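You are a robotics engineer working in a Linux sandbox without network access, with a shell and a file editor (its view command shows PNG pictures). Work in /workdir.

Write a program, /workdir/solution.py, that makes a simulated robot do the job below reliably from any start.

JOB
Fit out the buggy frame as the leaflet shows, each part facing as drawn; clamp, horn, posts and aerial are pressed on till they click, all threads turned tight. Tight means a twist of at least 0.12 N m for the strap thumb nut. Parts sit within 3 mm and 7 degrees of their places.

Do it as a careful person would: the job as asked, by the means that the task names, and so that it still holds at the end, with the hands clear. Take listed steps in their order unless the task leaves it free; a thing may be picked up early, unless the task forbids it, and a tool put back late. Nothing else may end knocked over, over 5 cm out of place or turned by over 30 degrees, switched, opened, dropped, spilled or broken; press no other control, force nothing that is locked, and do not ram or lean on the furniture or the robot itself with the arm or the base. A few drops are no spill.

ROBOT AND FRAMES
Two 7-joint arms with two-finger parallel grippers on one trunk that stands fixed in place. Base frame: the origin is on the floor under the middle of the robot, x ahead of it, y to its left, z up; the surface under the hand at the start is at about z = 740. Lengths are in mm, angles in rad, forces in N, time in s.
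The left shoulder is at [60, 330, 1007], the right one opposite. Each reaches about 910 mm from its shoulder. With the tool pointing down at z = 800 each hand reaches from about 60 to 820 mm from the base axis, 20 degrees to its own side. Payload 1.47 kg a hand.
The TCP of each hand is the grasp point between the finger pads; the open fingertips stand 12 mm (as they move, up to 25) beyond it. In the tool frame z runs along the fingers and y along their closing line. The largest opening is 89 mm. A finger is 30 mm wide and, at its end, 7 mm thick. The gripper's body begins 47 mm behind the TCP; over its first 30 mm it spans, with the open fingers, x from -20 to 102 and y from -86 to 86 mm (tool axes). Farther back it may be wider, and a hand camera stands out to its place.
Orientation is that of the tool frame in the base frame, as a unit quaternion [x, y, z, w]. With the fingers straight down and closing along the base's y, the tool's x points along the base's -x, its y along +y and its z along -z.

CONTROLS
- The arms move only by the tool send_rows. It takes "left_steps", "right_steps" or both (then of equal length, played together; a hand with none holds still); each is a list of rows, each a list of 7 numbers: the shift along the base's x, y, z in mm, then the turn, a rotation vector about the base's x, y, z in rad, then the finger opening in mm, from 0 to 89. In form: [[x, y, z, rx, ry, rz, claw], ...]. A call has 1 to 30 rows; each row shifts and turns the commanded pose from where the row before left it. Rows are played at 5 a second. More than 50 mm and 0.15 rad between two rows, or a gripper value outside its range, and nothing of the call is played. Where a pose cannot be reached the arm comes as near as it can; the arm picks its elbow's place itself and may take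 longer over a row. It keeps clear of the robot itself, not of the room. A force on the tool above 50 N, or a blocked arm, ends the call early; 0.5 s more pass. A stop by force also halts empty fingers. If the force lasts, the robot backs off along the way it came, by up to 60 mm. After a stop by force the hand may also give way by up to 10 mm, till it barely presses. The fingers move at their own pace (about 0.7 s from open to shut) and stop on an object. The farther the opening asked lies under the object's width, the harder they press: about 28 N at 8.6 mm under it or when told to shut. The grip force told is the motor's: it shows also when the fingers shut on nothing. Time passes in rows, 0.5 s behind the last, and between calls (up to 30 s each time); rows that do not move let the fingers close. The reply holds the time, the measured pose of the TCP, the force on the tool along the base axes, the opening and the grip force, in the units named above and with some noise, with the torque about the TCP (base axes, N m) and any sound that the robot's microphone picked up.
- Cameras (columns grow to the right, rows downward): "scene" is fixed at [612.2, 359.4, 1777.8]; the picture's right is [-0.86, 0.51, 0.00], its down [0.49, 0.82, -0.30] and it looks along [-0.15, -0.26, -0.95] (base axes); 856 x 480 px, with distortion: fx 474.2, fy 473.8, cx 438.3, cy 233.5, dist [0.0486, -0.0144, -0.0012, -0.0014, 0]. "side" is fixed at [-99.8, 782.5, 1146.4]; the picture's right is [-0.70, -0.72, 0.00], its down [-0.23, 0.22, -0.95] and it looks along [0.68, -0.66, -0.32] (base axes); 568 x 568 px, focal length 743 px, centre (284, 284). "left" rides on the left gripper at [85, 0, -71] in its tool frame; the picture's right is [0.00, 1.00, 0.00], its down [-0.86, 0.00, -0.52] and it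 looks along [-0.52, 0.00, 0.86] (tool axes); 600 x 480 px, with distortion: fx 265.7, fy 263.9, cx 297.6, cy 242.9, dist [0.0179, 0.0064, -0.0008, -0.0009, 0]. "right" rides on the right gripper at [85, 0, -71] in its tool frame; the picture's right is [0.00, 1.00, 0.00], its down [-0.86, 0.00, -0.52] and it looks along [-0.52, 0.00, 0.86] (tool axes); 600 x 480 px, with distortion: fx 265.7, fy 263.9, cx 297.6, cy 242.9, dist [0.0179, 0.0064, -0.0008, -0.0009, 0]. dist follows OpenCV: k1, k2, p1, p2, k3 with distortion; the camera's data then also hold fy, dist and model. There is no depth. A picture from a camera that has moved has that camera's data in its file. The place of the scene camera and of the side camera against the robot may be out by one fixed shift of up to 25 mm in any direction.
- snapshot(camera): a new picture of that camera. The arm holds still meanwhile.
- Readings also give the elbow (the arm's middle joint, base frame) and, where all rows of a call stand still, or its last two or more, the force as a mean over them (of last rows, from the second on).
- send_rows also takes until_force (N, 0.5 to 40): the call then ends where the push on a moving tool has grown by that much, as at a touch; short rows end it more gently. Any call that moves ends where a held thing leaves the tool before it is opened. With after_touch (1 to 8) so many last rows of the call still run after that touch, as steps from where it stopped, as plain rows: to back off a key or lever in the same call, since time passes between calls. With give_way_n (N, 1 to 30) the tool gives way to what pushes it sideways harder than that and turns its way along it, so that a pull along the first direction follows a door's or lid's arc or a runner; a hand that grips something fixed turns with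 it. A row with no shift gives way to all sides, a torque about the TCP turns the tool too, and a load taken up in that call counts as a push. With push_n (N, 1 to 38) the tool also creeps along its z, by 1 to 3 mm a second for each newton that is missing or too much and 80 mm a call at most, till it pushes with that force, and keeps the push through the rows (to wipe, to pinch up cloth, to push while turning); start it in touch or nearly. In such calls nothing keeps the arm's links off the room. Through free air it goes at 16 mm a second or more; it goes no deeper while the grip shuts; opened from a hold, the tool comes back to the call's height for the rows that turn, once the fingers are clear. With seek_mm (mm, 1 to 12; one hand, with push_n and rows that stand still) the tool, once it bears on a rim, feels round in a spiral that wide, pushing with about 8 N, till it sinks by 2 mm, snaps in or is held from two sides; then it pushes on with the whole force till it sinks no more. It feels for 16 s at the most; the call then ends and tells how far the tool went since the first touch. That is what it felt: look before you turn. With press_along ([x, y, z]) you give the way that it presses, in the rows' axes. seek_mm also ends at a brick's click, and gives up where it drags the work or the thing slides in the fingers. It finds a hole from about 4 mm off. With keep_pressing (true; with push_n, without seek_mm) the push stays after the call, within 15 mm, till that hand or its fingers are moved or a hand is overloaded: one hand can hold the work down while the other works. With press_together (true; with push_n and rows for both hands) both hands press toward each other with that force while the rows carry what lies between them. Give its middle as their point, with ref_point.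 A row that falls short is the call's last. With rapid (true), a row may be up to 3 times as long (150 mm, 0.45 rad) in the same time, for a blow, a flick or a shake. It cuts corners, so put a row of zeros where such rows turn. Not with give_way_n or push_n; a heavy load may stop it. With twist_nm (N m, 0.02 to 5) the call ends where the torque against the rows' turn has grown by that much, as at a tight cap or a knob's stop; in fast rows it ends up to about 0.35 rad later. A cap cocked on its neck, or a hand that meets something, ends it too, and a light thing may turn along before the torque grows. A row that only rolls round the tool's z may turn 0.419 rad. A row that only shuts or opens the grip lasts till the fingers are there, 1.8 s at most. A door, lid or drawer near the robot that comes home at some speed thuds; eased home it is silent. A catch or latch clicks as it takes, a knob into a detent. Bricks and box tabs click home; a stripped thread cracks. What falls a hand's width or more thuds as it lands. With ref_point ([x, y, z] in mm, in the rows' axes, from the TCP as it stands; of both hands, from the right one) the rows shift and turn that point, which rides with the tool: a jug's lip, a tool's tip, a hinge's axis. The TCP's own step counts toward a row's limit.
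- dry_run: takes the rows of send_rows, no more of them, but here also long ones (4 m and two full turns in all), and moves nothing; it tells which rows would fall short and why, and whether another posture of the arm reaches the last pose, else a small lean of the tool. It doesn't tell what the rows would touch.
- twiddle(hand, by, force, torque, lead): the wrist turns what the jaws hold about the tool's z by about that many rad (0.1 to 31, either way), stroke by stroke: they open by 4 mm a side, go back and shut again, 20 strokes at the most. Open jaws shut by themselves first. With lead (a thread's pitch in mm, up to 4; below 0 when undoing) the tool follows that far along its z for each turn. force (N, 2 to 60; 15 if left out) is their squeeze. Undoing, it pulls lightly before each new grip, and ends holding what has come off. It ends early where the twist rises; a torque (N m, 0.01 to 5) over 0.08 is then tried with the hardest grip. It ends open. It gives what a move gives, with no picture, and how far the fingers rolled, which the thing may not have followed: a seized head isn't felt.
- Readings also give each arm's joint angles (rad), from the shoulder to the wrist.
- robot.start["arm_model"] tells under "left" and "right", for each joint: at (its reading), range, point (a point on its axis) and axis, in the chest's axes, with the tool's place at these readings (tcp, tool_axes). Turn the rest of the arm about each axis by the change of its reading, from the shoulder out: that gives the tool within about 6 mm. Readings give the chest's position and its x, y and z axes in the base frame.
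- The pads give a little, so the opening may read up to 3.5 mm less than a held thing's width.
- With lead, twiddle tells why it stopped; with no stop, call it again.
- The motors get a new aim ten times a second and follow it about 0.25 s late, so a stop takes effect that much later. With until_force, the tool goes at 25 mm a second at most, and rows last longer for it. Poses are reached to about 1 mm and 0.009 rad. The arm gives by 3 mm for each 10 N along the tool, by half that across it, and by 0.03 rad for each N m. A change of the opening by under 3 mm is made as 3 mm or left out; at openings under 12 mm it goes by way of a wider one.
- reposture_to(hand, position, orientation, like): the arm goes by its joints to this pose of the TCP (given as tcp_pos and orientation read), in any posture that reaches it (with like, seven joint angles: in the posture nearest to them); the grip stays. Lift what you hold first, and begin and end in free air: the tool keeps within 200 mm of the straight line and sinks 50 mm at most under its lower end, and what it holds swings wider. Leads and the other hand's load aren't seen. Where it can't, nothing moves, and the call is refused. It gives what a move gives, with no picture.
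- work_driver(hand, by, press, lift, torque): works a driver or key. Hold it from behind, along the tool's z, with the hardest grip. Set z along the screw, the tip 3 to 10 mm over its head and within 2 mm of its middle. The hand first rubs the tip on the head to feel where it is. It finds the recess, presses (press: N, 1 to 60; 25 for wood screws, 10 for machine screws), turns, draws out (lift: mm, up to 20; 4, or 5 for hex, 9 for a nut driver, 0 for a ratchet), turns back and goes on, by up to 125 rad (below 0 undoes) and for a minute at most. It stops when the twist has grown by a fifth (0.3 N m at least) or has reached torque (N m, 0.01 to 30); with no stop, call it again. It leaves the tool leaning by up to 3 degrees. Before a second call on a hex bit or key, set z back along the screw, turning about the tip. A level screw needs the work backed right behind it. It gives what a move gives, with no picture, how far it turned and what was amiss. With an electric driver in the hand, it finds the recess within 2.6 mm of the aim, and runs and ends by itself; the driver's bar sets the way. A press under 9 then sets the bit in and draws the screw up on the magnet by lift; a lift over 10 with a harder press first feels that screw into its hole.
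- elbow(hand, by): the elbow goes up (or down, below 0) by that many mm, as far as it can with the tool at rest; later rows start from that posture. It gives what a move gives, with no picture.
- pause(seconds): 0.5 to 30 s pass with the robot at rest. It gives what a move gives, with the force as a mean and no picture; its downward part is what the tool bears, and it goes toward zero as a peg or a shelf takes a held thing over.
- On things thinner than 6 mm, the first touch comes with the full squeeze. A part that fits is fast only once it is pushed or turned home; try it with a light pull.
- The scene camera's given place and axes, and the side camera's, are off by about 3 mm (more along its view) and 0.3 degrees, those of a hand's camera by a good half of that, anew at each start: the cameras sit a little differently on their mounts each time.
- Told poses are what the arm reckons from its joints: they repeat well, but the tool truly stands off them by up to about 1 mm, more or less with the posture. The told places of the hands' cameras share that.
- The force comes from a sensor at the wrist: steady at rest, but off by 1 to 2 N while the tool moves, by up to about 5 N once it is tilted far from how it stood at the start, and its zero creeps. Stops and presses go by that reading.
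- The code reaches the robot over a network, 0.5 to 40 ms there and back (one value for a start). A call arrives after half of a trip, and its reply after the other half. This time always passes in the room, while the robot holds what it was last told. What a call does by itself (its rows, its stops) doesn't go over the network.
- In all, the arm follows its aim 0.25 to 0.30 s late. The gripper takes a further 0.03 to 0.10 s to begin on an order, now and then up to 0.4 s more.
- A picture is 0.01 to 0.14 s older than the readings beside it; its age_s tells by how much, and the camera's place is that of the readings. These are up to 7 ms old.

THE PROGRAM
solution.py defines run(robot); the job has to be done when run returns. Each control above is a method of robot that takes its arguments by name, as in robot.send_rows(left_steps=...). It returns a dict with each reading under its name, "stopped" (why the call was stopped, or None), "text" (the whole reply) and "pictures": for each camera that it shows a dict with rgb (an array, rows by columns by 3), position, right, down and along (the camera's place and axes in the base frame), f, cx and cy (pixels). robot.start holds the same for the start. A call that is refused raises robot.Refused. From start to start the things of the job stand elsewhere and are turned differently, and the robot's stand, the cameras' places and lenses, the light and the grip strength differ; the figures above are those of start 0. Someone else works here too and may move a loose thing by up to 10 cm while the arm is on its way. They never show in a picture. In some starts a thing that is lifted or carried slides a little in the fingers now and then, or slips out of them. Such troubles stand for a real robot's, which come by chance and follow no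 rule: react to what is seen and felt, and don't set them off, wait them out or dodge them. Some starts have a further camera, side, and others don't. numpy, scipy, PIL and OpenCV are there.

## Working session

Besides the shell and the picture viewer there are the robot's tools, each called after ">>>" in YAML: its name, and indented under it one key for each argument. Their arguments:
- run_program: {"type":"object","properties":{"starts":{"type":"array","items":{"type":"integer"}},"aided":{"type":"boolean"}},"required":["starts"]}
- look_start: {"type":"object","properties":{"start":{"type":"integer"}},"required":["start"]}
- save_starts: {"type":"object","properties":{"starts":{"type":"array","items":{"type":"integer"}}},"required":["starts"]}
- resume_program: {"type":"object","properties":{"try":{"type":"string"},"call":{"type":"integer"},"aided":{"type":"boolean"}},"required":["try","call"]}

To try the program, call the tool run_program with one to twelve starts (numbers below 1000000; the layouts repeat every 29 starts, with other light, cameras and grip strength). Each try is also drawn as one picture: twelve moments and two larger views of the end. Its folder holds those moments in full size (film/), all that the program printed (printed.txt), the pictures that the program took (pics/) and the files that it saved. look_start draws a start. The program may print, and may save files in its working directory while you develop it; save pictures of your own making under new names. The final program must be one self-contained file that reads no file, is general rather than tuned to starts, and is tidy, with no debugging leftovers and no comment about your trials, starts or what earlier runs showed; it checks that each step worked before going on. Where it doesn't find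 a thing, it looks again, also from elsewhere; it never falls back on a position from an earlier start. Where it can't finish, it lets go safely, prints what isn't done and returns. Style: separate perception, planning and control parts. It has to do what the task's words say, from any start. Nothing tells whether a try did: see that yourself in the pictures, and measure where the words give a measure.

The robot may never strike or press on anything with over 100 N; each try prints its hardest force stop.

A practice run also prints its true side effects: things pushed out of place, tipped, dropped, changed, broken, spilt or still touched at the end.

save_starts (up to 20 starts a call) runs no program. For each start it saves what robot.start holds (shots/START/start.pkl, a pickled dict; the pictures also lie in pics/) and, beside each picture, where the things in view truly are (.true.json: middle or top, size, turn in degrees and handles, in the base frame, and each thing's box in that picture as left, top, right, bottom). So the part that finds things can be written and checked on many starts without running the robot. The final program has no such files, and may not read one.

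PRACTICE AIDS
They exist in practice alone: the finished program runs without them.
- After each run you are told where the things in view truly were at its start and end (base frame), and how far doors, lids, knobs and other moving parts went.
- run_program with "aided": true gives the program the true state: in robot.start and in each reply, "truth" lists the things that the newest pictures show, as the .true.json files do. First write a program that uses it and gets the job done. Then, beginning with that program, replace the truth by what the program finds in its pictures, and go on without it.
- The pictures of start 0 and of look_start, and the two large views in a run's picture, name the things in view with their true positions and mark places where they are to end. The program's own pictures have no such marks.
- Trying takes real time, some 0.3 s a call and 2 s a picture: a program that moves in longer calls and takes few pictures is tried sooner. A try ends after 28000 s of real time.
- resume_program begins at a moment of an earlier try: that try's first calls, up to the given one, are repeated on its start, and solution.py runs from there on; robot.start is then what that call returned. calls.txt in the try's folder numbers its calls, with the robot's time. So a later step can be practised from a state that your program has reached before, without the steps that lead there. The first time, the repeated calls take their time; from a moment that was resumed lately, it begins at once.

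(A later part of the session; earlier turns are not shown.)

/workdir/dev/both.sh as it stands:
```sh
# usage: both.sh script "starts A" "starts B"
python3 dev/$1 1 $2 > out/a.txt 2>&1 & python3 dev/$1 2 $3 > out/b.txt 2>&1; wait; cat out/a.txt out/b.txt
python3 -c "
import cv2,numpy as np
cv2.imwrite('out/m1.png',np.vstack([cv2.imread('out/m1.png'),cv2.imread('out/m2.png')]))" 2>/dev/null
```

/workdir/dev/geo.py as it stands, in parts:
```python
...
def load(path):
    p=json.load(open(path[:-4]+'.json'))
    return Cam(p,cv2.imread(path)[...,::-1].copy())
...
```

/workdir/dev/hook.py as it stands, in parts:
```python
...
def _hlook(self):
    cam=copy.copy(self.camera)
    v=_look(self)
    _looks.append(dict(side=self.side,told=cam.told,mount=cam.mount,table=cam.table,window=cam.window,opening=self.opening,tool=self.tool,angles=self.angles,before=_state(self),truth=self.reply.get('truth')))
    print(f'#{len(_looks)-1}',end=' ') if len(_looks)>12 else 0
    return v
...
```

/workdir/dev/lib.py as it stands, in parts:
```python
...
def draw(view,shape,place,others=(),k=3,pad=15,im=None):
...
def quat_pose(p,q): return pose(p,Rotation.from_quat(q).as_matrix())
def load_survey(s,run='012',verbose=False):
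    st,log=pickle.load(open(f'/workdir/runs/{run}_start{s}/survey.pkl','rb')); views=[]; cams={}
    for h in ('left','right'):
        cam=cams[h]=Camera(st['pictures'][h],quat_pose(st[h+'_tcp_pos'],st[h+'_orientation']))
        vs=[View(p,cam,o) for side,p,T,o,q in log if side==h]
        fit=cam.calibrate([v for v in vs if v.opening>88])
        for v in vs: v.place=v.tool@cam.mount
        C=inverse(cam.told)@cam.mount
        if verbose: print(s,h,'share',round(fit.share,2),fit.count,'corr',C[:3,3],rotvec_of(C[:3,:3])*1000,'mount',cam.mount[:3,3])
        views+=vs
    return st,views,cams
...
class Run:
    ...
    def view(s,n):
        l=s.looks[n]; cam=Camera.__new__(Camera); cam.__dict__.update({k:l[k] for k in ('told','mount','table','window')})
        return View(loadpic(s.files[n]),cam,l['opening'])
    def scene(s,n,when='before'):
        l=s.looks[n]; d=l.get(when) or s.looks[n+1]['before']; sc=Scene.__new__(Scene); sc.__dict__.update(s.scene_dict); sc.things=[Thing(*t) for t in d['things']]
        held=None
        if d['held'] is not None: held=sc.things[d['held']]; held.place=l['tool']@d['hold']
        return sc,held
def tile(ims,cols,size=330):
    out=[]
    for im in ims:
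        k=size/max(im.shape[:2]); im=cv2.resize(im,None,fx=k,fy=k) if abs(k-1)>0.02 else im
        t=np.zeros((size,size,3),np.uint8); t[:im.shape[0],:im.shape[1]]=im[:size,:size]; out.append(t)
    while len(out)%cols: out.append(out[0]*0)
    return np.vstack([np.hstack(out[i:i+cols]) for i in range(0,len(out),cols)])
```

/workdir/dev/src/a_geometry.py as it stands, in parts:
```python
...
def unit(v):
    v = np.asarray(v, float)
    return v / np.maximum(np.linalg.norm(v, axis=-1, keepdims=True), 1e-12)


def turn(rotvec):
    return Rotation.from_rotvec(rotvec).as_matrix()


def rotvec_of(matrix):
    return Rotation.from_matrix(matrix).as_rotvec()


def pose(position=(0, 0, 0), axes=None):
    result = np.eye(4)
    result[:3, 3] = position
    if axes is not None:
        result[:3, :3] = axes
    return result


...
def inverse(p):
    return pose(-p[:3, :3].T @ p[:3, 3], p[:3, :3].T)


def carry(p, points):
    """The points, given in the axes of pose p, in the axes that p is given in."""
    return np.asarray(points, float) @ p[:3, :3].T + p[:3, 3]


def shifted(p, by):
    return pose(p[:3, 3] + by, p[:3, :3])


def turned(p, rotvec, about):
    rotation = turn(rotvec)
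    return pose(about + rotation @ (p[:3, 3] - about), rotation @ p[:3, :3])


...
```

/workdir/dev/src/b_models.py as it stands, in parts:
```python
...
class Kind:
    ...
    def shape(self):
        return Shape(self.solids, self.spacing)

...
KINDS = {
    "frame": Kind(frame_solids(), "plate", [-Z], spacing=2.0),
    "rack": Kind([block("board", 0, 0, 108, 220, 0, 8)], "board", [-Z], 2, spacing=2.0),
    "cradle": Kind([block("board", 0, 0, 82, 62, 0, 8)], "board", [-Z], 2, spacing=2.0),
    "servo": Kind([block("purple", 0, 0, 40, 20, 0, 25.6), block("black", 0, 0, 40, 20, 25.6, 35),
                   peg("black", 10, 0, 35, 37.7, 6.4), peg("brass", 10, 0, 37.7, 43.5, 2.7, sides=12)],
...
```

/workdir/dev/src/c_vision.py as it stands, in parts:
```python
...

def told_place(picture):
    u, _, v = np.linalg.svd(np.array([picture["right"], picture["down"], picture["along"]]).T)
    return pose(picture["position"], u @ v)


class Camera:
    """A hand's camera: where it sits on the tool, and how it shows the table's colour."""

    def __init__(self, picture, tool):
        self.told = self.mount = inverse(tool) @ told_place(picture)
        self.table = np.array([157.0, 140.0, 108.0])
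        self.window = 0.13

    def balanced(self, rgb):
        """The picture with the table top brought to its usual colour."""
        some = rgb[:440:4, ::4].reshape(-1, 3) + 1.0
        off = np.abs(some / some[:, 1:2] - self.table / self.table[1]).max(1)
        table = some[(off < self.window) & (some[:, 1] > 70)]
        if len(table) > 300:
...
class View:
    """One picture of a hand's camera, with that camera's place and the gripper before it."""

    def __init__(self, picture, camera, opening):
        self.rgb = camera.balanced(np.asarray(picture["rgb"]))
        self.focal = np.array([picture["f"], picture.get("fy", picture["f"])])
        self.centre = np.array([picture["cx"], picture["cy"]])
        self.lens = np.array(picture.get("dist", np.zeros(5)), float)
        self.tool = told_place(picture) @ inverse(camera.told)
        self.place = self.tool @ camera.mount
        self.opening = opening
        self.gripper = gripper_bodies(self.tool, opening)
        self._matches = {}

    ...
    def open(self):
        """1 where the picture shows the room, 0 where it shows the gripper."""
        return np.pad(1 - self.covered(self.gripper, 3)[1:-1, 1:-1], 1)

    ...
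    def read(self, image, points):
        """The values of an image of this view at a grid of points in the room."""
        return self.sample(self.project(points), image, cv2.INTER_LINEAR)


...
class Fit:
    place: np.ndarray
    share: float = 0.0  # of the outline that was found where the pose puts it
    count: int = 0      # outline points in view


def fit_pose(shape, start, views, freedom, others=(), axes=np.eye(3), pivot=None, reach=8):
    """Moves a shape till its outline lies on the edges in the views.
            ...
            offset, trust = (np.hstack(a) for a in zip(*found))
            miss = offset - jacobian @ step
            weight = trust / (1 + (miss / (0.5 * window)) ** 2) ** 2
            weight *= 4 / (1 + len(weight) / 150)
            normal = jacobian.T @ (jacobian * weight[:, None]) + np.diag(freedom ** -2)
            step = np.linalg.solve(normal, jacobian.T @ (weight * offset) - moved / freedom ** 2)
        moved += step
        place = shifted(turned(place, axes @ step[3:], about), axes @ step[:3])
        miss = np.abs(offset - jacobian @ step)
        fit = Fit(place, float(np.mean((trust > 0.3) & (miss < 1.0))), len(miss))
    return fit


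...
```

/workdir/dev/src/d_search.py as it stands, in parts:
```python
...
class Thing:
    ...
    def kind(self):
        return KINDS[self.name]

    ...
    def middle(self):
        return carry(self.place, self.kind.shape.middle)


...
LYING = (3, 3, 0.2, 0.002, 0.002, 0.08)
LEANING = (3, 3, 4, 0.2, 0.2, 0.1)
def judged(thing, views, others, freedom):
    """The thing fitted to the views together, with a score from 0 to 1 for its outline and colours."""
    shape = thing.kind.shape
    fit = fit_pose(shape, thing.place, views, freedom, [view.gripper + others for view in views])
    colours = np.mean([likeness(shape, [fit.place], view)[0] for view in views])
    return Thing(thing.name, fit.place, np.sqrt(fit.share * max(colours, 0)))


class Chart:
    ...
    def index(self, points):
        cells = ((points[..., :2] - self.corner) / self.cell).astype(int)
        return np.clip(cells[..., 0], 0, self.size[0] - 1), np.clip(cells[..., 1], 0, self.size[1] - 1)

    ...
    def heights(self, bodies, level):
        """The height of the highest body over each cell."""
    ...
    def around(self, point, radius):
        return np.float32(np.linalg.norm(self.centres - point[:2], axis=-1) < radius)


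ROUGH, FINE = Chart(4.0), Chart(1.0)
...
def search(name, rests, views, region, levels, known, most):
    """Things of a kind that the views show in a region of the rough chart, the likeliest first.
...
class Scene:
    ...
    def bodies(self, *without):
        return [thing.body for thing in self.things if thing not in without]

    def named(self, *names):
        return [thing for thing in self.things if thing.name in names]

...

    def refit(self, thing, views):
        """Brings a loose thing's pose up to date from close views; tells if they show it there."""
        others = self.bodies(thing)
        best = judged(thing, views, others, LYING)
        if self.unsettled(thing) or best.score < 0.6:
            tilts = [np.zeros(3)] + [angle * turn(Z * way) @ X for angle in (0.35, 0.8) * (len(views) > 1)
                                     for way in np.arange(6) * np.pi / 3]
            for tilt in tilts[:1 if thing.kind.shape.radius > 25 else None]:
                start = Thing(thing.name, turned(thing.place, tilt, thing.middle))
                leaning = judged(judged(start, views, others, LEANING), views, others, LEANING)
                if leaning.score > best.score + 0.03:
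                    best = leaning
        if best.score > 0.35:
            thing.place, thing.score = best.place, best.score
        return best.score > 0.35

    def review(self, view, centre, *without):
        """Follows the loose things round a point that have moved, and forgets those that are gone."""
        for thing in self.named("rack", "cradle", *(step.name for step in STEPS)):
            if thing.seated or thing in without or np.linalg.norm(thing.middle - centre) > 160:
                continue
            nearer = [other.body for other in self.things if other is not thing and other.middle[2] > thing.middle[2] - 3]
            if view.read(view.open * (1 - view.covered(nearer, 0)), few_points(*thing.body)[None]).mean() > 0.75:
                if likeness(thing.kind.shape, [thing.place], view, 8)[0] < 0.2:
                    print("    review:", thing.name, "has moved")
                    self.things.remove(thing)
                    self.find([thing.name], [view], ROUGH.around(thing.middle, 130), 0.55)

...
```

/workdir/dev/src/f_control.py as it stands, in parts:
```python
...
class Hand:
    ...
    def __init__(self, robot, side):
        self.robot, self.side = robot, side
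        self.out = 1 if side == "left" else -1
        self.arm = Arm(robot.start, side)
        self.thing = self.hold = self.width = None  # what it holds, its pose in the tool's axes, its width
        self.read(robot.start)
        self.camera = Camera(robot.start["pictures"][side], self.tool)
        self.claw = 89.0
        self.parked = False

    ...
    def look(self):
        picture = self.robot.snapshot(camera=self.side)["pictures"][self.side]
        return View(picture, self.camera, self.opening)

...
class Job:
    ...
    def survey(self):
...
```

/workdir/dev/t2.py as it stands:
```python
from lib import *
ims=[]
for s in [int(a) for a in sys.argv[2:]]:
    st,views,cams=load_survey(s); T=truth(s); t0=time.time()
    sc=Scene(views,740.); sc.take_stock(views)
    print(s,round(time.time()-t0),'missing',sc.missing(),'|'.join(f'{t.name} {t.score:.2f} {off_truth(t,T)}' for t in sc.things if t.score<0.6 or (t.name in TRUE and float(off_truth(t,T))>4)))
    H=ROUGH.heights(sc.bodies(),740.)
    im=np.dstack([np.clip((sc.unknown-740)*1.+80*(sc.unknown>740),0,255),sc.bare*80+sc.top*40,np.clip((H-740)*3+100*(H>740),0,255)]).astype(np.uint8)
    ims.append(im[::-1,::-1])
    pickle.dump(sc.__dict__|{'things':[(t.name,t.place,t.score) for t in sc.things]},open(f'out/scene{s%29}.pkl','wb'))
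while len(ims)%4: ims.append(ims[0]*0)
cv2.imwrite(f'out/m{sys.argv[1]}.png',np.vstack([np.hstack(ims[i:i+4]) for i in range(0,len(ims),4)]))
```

View /workdir/out/m1.png

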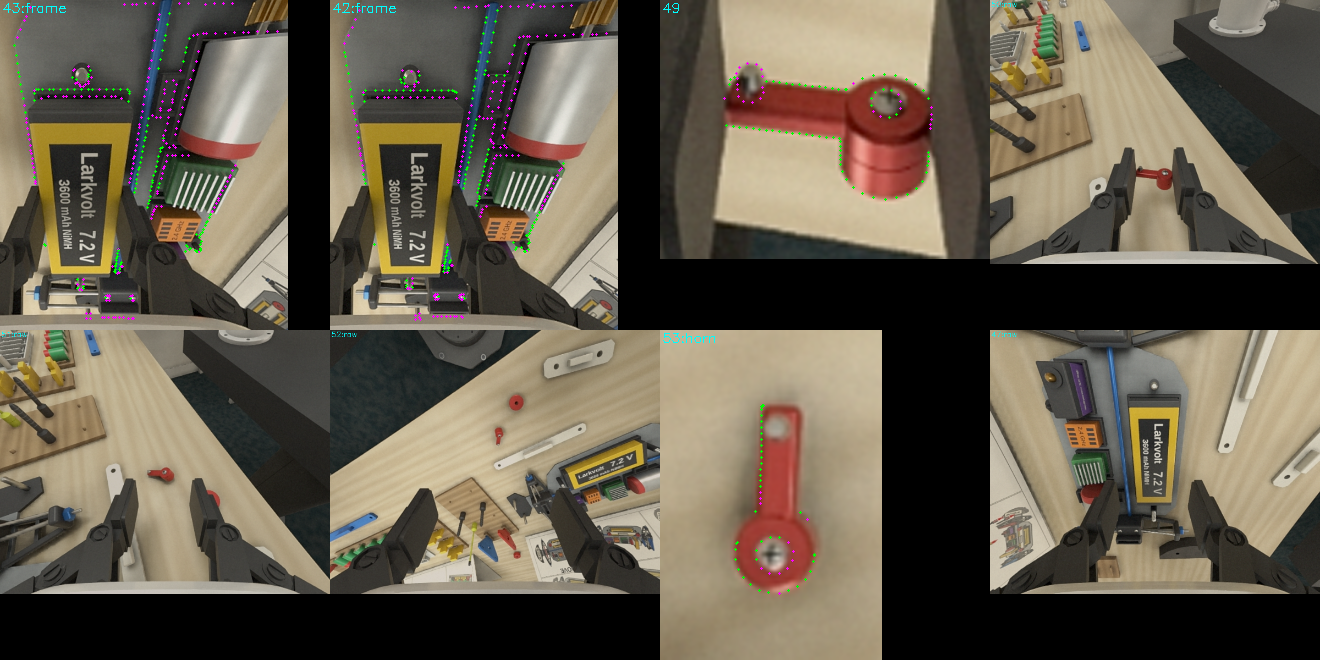

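```bash
cd /workdir; cat > dev/t3.py <<'E'
from lib import *
from scipy.optimize import least_squares
def fitit(pairs,label):
    def res(x):
        out=[]
        for T,C in pairs:
            out.append(np.r_[carry(T,x[:3])+x[3:6]-C[:3,3], 200*rotvec_of(turn(x[6:9])@T[:3,:3]@turn(x[9:12])@N@C[:3,:3].T)])
        return np.ravel(out)
    a=np.radians(31); N=np.array([[0,1,0],[-np.cos(a),0,-np.sin(a)],[-np.sin(a),0,np.cos(a)]]).T
    s=least_squares(res,np.zeros(12)); r=s.fun.reshape(-1,6)
    print(label,'mount',s.x[:3].round(2),'base off',s.x[3:6].round(2),'rot base',(s.x[6:9]*1000).round(1),'rot tool',(s.x[9:]*1000).round(1),'rms',r.std(0).round(2))
    return pose(s.x[:3],turn(s.x[9:12])@N)
for run in ('015','014'):
    r=Run(run)
    for side in ('left','right'):
        ids=[i for i,l in enumerate(r.looks) if l['side']==side]
        M=fitit([(r.looks[i]['tool'],told_place(json.load(open(r.files[i][:-4]+'.json')))) for i in ids],run+side)
        C=inverse(M)@r.looks[ids[-1]]['mount']; print('   finger calib vs that',(M[:3,:3]@C[:3,3]).round(2),(M[:3,:3]@rotvec_of(C[:3,:3])*1000).round(1))
for s in (3,4,6,7,22):
    st,log=pickle.load(open(f'/workdir/runs/012_start{s}/survey.pkl','rb')); _,_,cams=load_survey(s)
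    for side in ('left','right'):
        M=fitit([(T,told_place(p)) for sd,p,T,o,q in log if sd==side],f'{s}{side}')
        C=inverse(M)@cams[side].mount; print('   finger calib vs that',(M[:3,:3]@C[:3,3]).round(2),(M[:3,:3]@rotvec_of(C[:3,:3])*1000).round(1))
E
python3 dev/t3.py
```

```text
015left mount [ 85.06  -0.04 -70.58] base off [ 1.13 -0.6   1.91] rot base [-0.8  0.   0.4] rot tool [ 0.1 -2.5 -0.8] rms [0.18 0.18 0.18 0.15 0.16 0.17]
   finger calib vs that [-2.79 -0.19  2.39] [-2.8  1.2  2. ]
015right mount [ 85.04  -0.1  -70.92] base off [ 0.42  0.5  -0.65] rot base [-1.4 -0.3  0.9] rot tool [-0.2 -1.9 -0.3] rms [0.1  0.13 0.26 0.1  0.18 0.18]
   finger calib vs that [-1.24  0.5   0.42] [-0.1 -0.4  1. ]
014left mount [ 85.02   0.09 -70.55] base off [ 1.1  -0.69  1.99] rot base [-0.4 -0.4 -4.6] rot tool [ 0.9 -3.  -5.5] rms [0.15 0.21 0.28 0.12 0.19 0.14]
   finger calib vs that [-2.74 -0.32  2.34] [-3.5  1.7  6.8]
014right mount [ 85.1   -0.08 -70.61] base off [ 0.41  0.53 -0.31] rot base [-0.2  0.1  2.4] rot tool [-0.4 -2.8  1.2] rms [0.13 0.1  0.17 0.15 0.16 0.17]
   finger calib vs that [-1.31  0.48  0.11] [ 0.3  0.6 -0.6]
3left mount [ 85.04  -0.06 -70.44] base off [1.08 0.69 2.05] rot base [ 0.  -2.1 -2. ] rot tool [ 0.4 -2.1 -1.6] rms [0.21 0.15 0.15 0.11 0.06 0.09]
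   finger calib vs that [ 2.05 -0.4  -0.67] [-1.7 -0.9  1.5]
3right mount [ 85.13   0.06 -70.66] base off [-0.36  0.72 -0.29] rot base [ 0.8 -2.2 -5. ] rot tool [ 0.9 -2.8 -4.2] rms [0.16 0.14 0.14 0.03 0.19 0.16]
   finger calib vs that [ 1.17 -0.19 -1.51] [-2.9 -1.7  6.3]
4left mount [ 85.06   0.09 -70.74] base off [-0.95 -0.87  1.68] rot base [-0.1  0.5 -1.8] rot tool [-0.6 -2.4 -1.4] rms [0.28 0.09 0.11 0.25 0.15 0.19]
   finger calib vs that [-1.3  -2.29  3.91] [1.2 1.  2.3]
4right mount [ 85.24  -0.01 -70.7 ] base off [ 0.27 -0.65 -0.4 ] rot base [-1.7  0.5  3.2] rot tool [-0.9 -2.   4. ] rms [0.11 0.14 0.11 0.09 0.06 0.19]
   finger calib vs that [-0.18  0.57 -0.84] [ 1.1  0.3 -3.3]
6left mount [ 84.97   0.09 -70.76] base off [-1.01 -0.69  1.77] rot base [ 0.8  0.1 -6. ] rot tool [ 1.3 -1.7 -5.1] rms [0.09 0.11 0.19 0.18 0.14 0.19]
   finger calib vs that [ 1.    0.29 -1.27] [-3.1  0.6  6.1]
6right mount [ 84.89   0.01 -70.61] base off [ 0.35 -0.48 -0.19] rot base [-0.   0.1  0.8] rot tool [-0.  -1.8  0.7] rms [0.11 0.18 0.13 0.14 0.09 0.15]
   finger calib vs that [0.3  0.82 0.61] [-1.9 -1.1  1.8]
7left mount [ 85.11  -0.02 -70.72] base off [-0.4  -1.54  2.2 ] rot base [ 1.2 -1.7 -0.7] rot tool [-0.2 -2.3 -1.8] rms [0.09 0.06 0.09 0.13 0.11 0.15]
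   finger calib vs that [-1.18  2.    1.52] [-1.6 -0.9  0.2]
7right mount [ 84.98   0.01 -70.67] base off [ 0.72 -0.4  -0.44] rot base [ 1.7 -1.9 -0.3] rot tool [ 0.1 -2.7 -0.9] rms [0.16 0.05 0.13 0.09 0.1  0.08]
   finger calib vs that [ 0.68  2.14 -1.23] [-2.  -1.  -0.7]
22left mount [ 84.84  -0.05 -70.26] base off [0.83 0.59 2.14] rot base [ 2.5  0.7 -1.3] rot tool [ 0.1 -2.2 -1.7] rms [0.12 0.16 0.15 0.08 0.11 0.08]
   finger calib vs that [ 1.98 -0.08  1.16] [-3.7  0.5  1.2]
22right mount [ 85.14  -0.06 -71.34] base off [-0.14  0.47 -1.05] rot base [1.7 1.5 3.9] rot tool [-0.8 -2.8  2.8] rms [0.17 0.14 0.15 0.07 0.09 0.18]
   finger calib vs that [-1.85  0.5  -0.68] [-2.3  0.6 -2.2]
```

```bash
cd /workdir; python3 - <<'E'
p='dev/src/c_vision.py'; s=open(p).read()
a=s.index('def told_place'); b=s.index('        self.table = np.array([157')
s=s[:a]+'''class Camera:
    """A hand's camera: where it sits on the tool, and how it shows the table's colour."""

    def __init__(self):
        self.mount = pose((85, 0, -70.7), turn(-0.5433 * Y) @ turn(np.pi / 2 * Z))
'''+s[b:]
s=s.replace('def __init__(self, picture, camera, opening):','def __init__(self, picture, camera, tool, opening):')
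s=s.replace('        self.tool = told_place(picture) @ inverse(camera.told)\n','        self.tool = tool\n')
open(p,'w').write(s)
p='dev/src/f_control.py'; s=open(p).read()
s=s.replace('Camera(robot.start["pictures"][side], self.tool)','Camera()').replace('View(picture, self.camera, self.opening)','View(picture, self.camera, self.tool, self.opening)')
open(p,'w').write(s)
p='dev/hook.py'; s=open(p).read()
s=s.replace("told=cam.told,","")
open(p,'w').write(s)
p='dev/lib.py'; s=open(p).read()
s=s.replace("Camera(st['pictures'][h],quat_pose(st[h+'_tcp_pos'],st[h+'_orientation']))","Camera()").replace("View(p,cam,o)","View(p,cam,T,o)").replace("inverse(cam.told)","inverse(Camera().mount)")
s=s.replace("('told','mount','table','window')","('mount','table','window')").replace("cam,l['opening'])","cam,l['tool'],l['opening'])")
s+='''
def told_place(picture):
    u, _, v = np.linalg.svd(np.array([picture["right"], picture["down"], picture["along"]]).T)
    return pose(picture["position"], u @ v)
'''
open(p,'w').write(s)
E
cat > dev/t3.py <<'E'
from lib import *
r=Run('015'); print(Camera().mount.round(3)); print((inverse(r.looks[0]['tool'])@told_place(json.load(open(r.files[0][:-4]+'.json')))).round(3))
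K=KINDS['frame'].shape
for n in (14,15,16,20,21,22,30,31,32,35,37,38,41,42,43,45,46,47):
    v=r.view(n); sc,held=r.scene(n); fr=sc.named('frame')[0]; oth=v.gripper+sc.bodies(fr)
    near=carry(inverse(fr.place),v.tool[:3,3]*(1,1,0)+(0,0,750))
    f=fit_pose(K,fr.place,[v],(3,3,2,0.003,0.003,0.02),[oth],pivot=near,reach=14)
    f=fit_pose(K,f.place,[v],(3,3,2,0.003,0.003,0.02),[oth],pivot=near,reach=6)
    nul=[fit_pose(K,shifted(fr.place,d),[v],(3,3,.6,0.003,0.003,0.02),[oth],pivot=near,reach=14).share for d in ((14,0,0),(0,14,0),(25,20,0))]
    print(n,r.looks[n]['side'][0],round(f.share,2),carry(f.place,(0,36,3)).round(1),np.degrees(rotvec_of(f.place[:3,:3]@turn(Z*np.pi/2))).round(2),np.round(nul,2))
E
python3 dev/t3.py; export OMP_NUM_THREADS=1 OPENBLAS_NUM_THREADS=1; bash dev/both.sh t2.py "0 3 4 6" "7 22 24 28"
```

```text
[[  0.     -0.856  -0.517  85.   ]
 [  1.      0.      0.      0.   ]
 [  0.     -0.517   0.856 -70.7  ]
 [  0.      0.      0.      1.   ]]
[[  0.002  -0.856  -0.517  84.   ]
 [  1.      0.002  -0.     -0.655]
 [  0.001  -0.517   0.856 -72.701]
 [  0.      0.      0.      1.   ]]
14 r 0.6 [616.  104.6 743.1] [0.01 0.09 0.03] [0.09 0.36 0.06]
15 r 0.61 [615.7 104.4 743.2] [0.04 0.14 0.  ] [0.09 0.33 0.05]
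16 r 0.65 [615.9 104.5 743. ] [-0.03  0.09  0.  ] [0.13 0.4  0.06]
20 l 0.64 [615.6 105.3 743.3] [ 0.14  0.03 -0.02] [0.09 0.38 0.02]
21 l 0.67 [615.3 105.3 743.2] [0.13 0.01 0.03] [0.09 0.4  0.02]
22 l 0.78 [615.5 105.4 743.5] [ 0.26 -0.12 -0.02] [0.1  0.49 0.03]
30 l 0.56 [615.4 104.1 743.1] [ 0.   -0.11 -0.03] [0.08 0.45 0.04]
31 l 0.55 [615.5 104.3 743.4] [ 0.11  0.23 -0.09] [0.08 0.39 0.02]
32 l 0.7 [615.6 104.2 742.8] [ 0.01  0.02 -0.05] [0.14 0.46 0.07]
35 l 0.77 [615.5 105.6 742.7] [0.15 0.01 0.12] [0.14 0.53 0.04]
37 l 0.69 [615.4 105.8 742.9] [ 0.16  0.1  -0.05] [0.12 0.49 0.04]
38 l 0.83 [615.7 105.2 742.9] [ 0.09 -0.03  0.02] [0.13 0.55 0.06]
41 l 0.52 [615.7 104.7 743.2] [ 0.01 -0.08  0.18] [0.12 0.39 0.08]
42 l 0.41 [615.8 104.  742.6] [ 0.11 -0.03  0.12] [0.07 0.33 0.05]
43 l 0.4 [615.6 104.3 742.7] [0.03 0.01 0.03] [0.07 0.32 0.05]
45 l 0.64 [615.4 105.4 743.6] [ 0.12 -0.06  0.03] [0.16 0.44 0.04]
46 l 0.65 [615.6 105.3 743.1] [-0.02 -0.19  0.1 ] [0.13 0.48 0.01]
47 l 0.8 [615.9 105.5 743.1] [ 0.14 -0.02  0.09] [0.16 0.57 0.04]
0 29 missing [] 
3 30 missing [] motor 0.57 0.8
4 28 missing [] tall stay 0.57 1.0|motor 0.62 6.7
6 30 missing ['motor'] 
7 26 missing [] tall stay 0.77 5.8
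22 27 missing [] nut 0.69 4.2
24 28 missing [] 
28 28 missing ['servo'] 
```

```bash
cd /workdir; python3 - <<'E'
p='dev/src/c_vision.py'; s=open(p).read()
s=s.replace('''    count: int = 0      # outline points in view
''','''    count: int = 0      # outline points in view
    weakest: float = 0.0  # that share among the edges across the least certain direction
''')
s=s.replace('''        miss = np.abs(offset - jacobian @ step)
        fit = Fit(place, float(np.mean((trust > 0.3) & (miss < 1.0))), len(miss))
''','''        found = (trust > 0.3) & (np.abs(offset - jacobian @ step) < 1.0)
        pulls = (unit(jacobian[:, :2]) @ np.array([[1, 0.7, 0, -0.7], [0, 0.7, 1, 0.7]])) ** 4
        fit = Fit(place, found.mean(), len(found), (found @ pulls / (pulls.sum(0) + 1)).min())
''')
open(p,'w').write(s)
p='dev/src/d_search.py'; s=open(p).read()
a=s.index('    def refit(self'); b=s.index('    def review(self')
s=s[:a]+'''    def refit(self, thing, views):
        """Brings a loose thing's pose up to date from close views, its lean too if there are several."""
        others = self.bodies(thing)
        best = lying = judged(thing, views, others, LYING)
        tilts = [np.zeros(3)] * (len(views) > 1)
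        if tilts and thing.kind.shape.radius < 25:
            tilts += [angle * turn(Z * way * np.pi / 3) @ X for angle in (0.35, 0.8) for way in range(6)]
        for tilt in tilts:
            leaning = Thing(thing.name, turned(thing.place, tilt, thing.middle))
            for _ in range(2):
                leaning = judged(leaning, views, others, LEANING)
            corners = [carry(one.place, thing.kind.shape.corners)[:, 2] for one in (lying, leaning)]
            if (leaning.score > best.score + 0.02 and corners[1].min() > self.level - 1.5
                    and np.abs(np.sort(corners[0]) - np.sort(corners[1])).max() > 2):
                best = leaning
        if best.score > 0.45:
            thing.place, thing.score = best.place, best.score
        return best.score > 0.45

'''+s[b:]
open(p,'w').write(s)
E
cat > dev/t3.py <<'E'
from lib import *
r=Run('015')
K=KINDS['frame'].shape
for n in (14,31,35,38,42,43,47):
    v=r.view(n); sc,held=r.scene(n); fr=sc.named('frame')[0]; oth=v.gripper+sc.bodies(fr)
    near=carry(inverse(fr.place),v.tool[:3,3]*(1,1,0)+(0,0,750))
    nul=[fit_pose(K,shifted(fr.place,d),[v],(3,3,.6,0.003,0.003,0.02),[oth],pivot=near,reach=14).weakest for d in ((0,0,0),(14,0,0),(0,14,0),(25,20,0))]
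    print(n,np.round(nul,2))
for n in (51,52,53):
    v=r.view(n); sc,held=r.scene(n)
    for t in sc.named('horn'): sc.things.remove(t)
    f=search('horn',KINDS['horn'].rests,[v],ROUGH.around(np.array([398,-37]),50),ROUGH.heights(sc.bodies(),740.),sc.bodies(),8)
    print(n,[(round(t.score,2),t.middle.round(1),t.place[2,:3].round(1)) for t in f])
    if f: cv2.imwrite(f'out/h{n}.png',draw(v,*f[0].body,v.gripper,k=330))
ims=[cv2.imread(f'out/h{n}.png') for n in (51,52,53)]
for n in (42,31):
    v=r.view(n); sc,held=r.scene(n,'after'); fr=sc.named('frame')[0];oth=v.gripper+sc.bodies(fr)
    f=fit_pose(K,fr.place,[v],(3,3,.6,0.003,0.003,0.02),[oth],reach=14); ims.append(draw(v,K,f.place,oth,k=800))
cv2.imwrite('out/m1.png',np.vstack([tile(ims[3:],2,800)[:650],np.pad(tile([i for i in ims[:3] if i is not None],3,300),((0,0),(0,700),(0,0)))]))
E
python3 dev/t3.py
```

```text
14 [0.43 0.06 0.01 0.05]
31 [0.33 0.08 0.1  0.  ]
35 [0.67 0.1  0.11 0.02]
38 [0.64 0.1  0.01 0.02]
42 [0.12 0.05 0.16 0.  ]
43 [0.09 0.07 0.15 0.01]
47 [0.54 0.13 0.05 0.02]
51 [(np.float64(0.53), array([398.2, -36.6, 748.3]), array([-0., -0.,  1.])), (np.float64(0.49), array([397. , -37.6, 745.4]), array([ 1. ,  0.2, -0. ])), (np.float64(0.45), array([397.8, -34.2, 750.4]), array([ 0. ,  0.2, -1. ])), (np.float64(0.33), array([398.7, -38.3, 745.4]), array([-1. ,  0.2, -0. ]))]
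52 [(np.float64(0.68), array([395.2, -35.5, 750.4]), array([ 0. ,  0.2, -1. ])), (np.float64(0.6), array([397.3, -36.7, 748.3]), array([-0.,  0.,  1.])), (np.float64(0.48), array([397.2, -35.4, 745.4]), array([-1. ,  0.2, -0. ])), (np.float64(0.45), array([393.7, -36.3, 745.4]), array([1. , 0.2, 0. ]))]
53 [(np.float64(0.6), array([397.1, -36.9, 748.3]), array([0., 0., 1.])), (np.float64(0.56), array([399.6, -38.8, 750.4]), array([ 0. ,  0.2, -1. ])), (np.float64(0.45), array([396.2, -35.9, 745.4]), array([-1. ,  0.2,  0. ])), (np.float64(0.4), array([396.5, -35. , 745.4]), array([ 1. ,  0.2, -0. ]))]
```

View /workdir/out/m1.png

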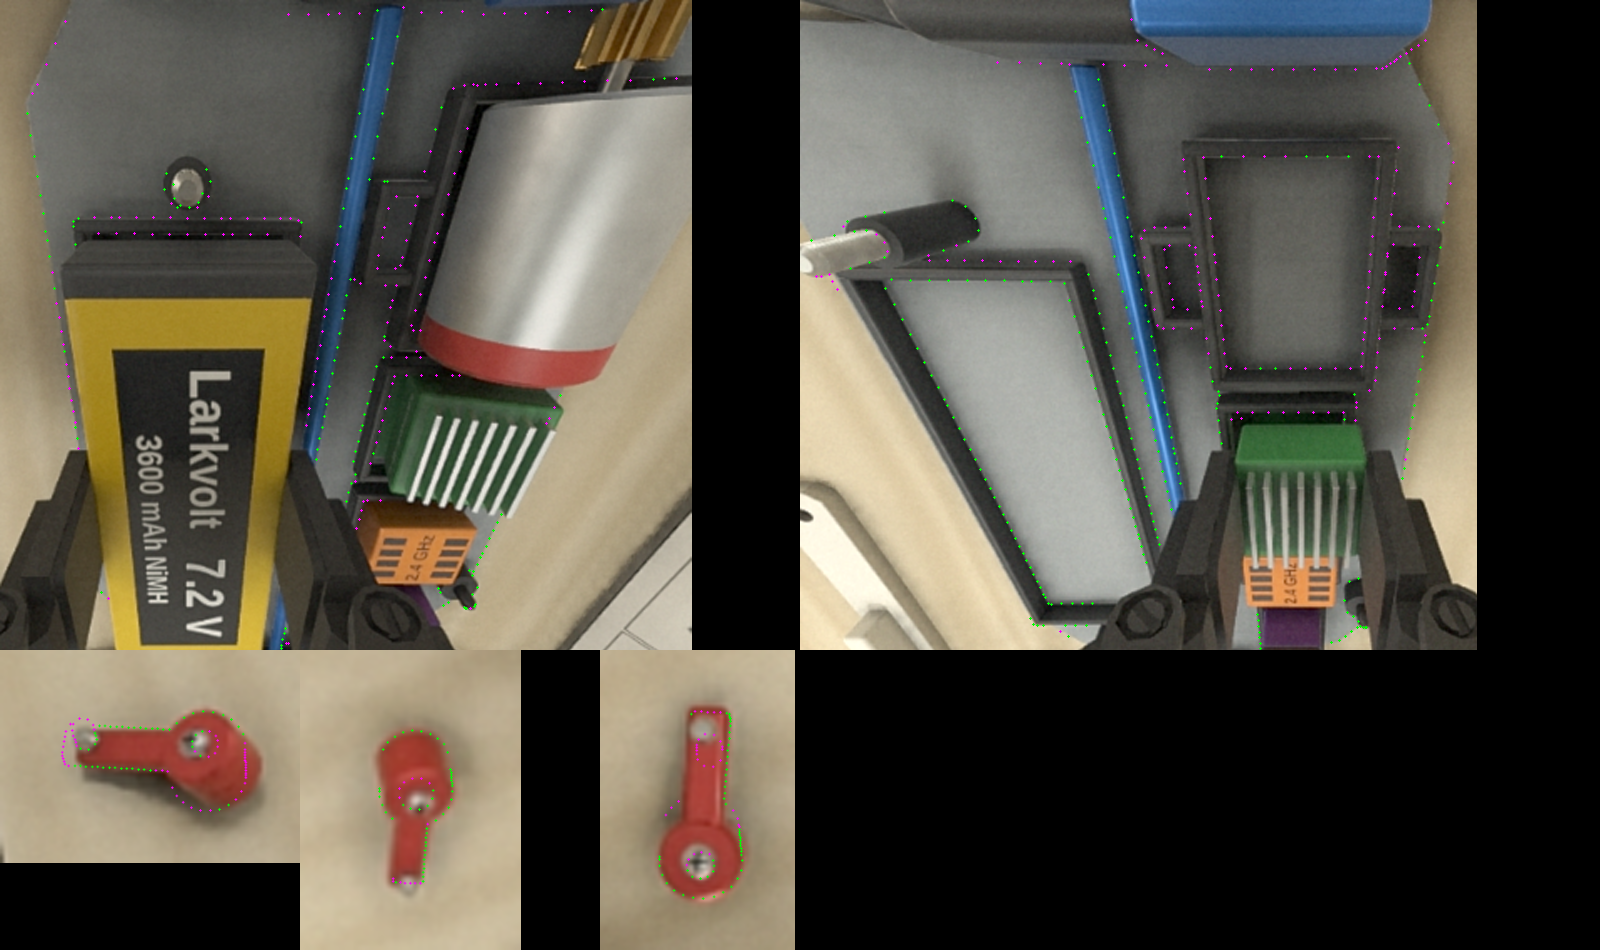

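```bash
cd /workdir; ls; ls dev dev/src; wc -l dev/src/*.py; cat dev/build.sh; cat dev/hook.py
```

```text
dev
out
pics
runs
shots
solution.py
start0
dev:
__pycache__
ba.py
both.sh
build.sh
dims.py
ex.py
geo.py
hook.py
joint.py
lib.py
mont.py
ortho.py
par.py
show.py
src
t1.py
t2.py
t3.py
t_finger.py
t_frame.py
t_hand.py
t_plan.py

dev/src:
a_geometry.py
b_models.py
c_vision.py
d_search.py
e_planning.py
f_control.py
  214 dev/src/a_geometry.py
  233 dev/src/b_models.py
  277 dev/src/c_vision.py
  309 dev/src/d_search.py
  344 dev/src/e_planning.py
  360 dev/src/f_control.py
 1737 total
cd /workdir; cat dev/src/*.py > solution.py; [ -n "$1" ] && cat dev/$1 >> solution.py; python3 -c "import ast;ast.parse(open('/workdir/solution.py').read())"; wc -l solution.py


# ---- dev hook (not part of the final program)
import pickle as _pk, traceback as _tb, time as _time
np.set_printoptions(suppress=True)
_looks=[]; _job=[]
_init=Job.__init__
def _jinit(self,robot): _init(self,robot); _job.append(self)
Job.__init__=_jinit
def _state(hand):
    sc=_job[0].scene
    return dict(things=[(t.name,t.place.copy(),t.score,t.seated) for t in sc.things] if sc else [],
                held=sc.things.index(hand.thing) if hand.thing else None,hold=None if hand.hold is None else hand.hold.copy())
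_look=Hand.look
def _hlook(self):
    cam=copy.copy(self.camera)
    v=_look(self)
    _looks.append(dict(side=self.side,mount=cam.mount,table=cam.table,window=cam.window,opening=self.opening,tool=self.tool,angles=self.angles,before=_state(self),truth=self.reply.get('truth')))
    print(f'#{len(_looks)-1}',end=' ') if len(_looks)>12 else 0
    return v
Hand.look=_hlook
_play=Hand.play
def _hplay(self,*a,**k):
    if _looks and 'after' not in _looks[-1]: _looks[-1]['after']=_state(_job[0].hands[_looks[-1]['side']])
    return _play(self,*a,**k)
Hand.play=_hplay
_run=run
def run(robot):
    try: _run(robot)
    except Exception: print(_tb.format_exc()[-900:])
    finally:
        if _looks and 'after' not in _looks[-1]: _looks[-1]['after']=_state(_job[0].hands[_looks[-1]['side']])
        sc=_job[0].scene
        _pk.dump((_looks,{k:v for k,v in sc.__dict__.items() if k!='things'} if sc else None,{k:v for k,v in robot.start.items() if k!='pictures'}),open('looks.pkl','wb'))
```

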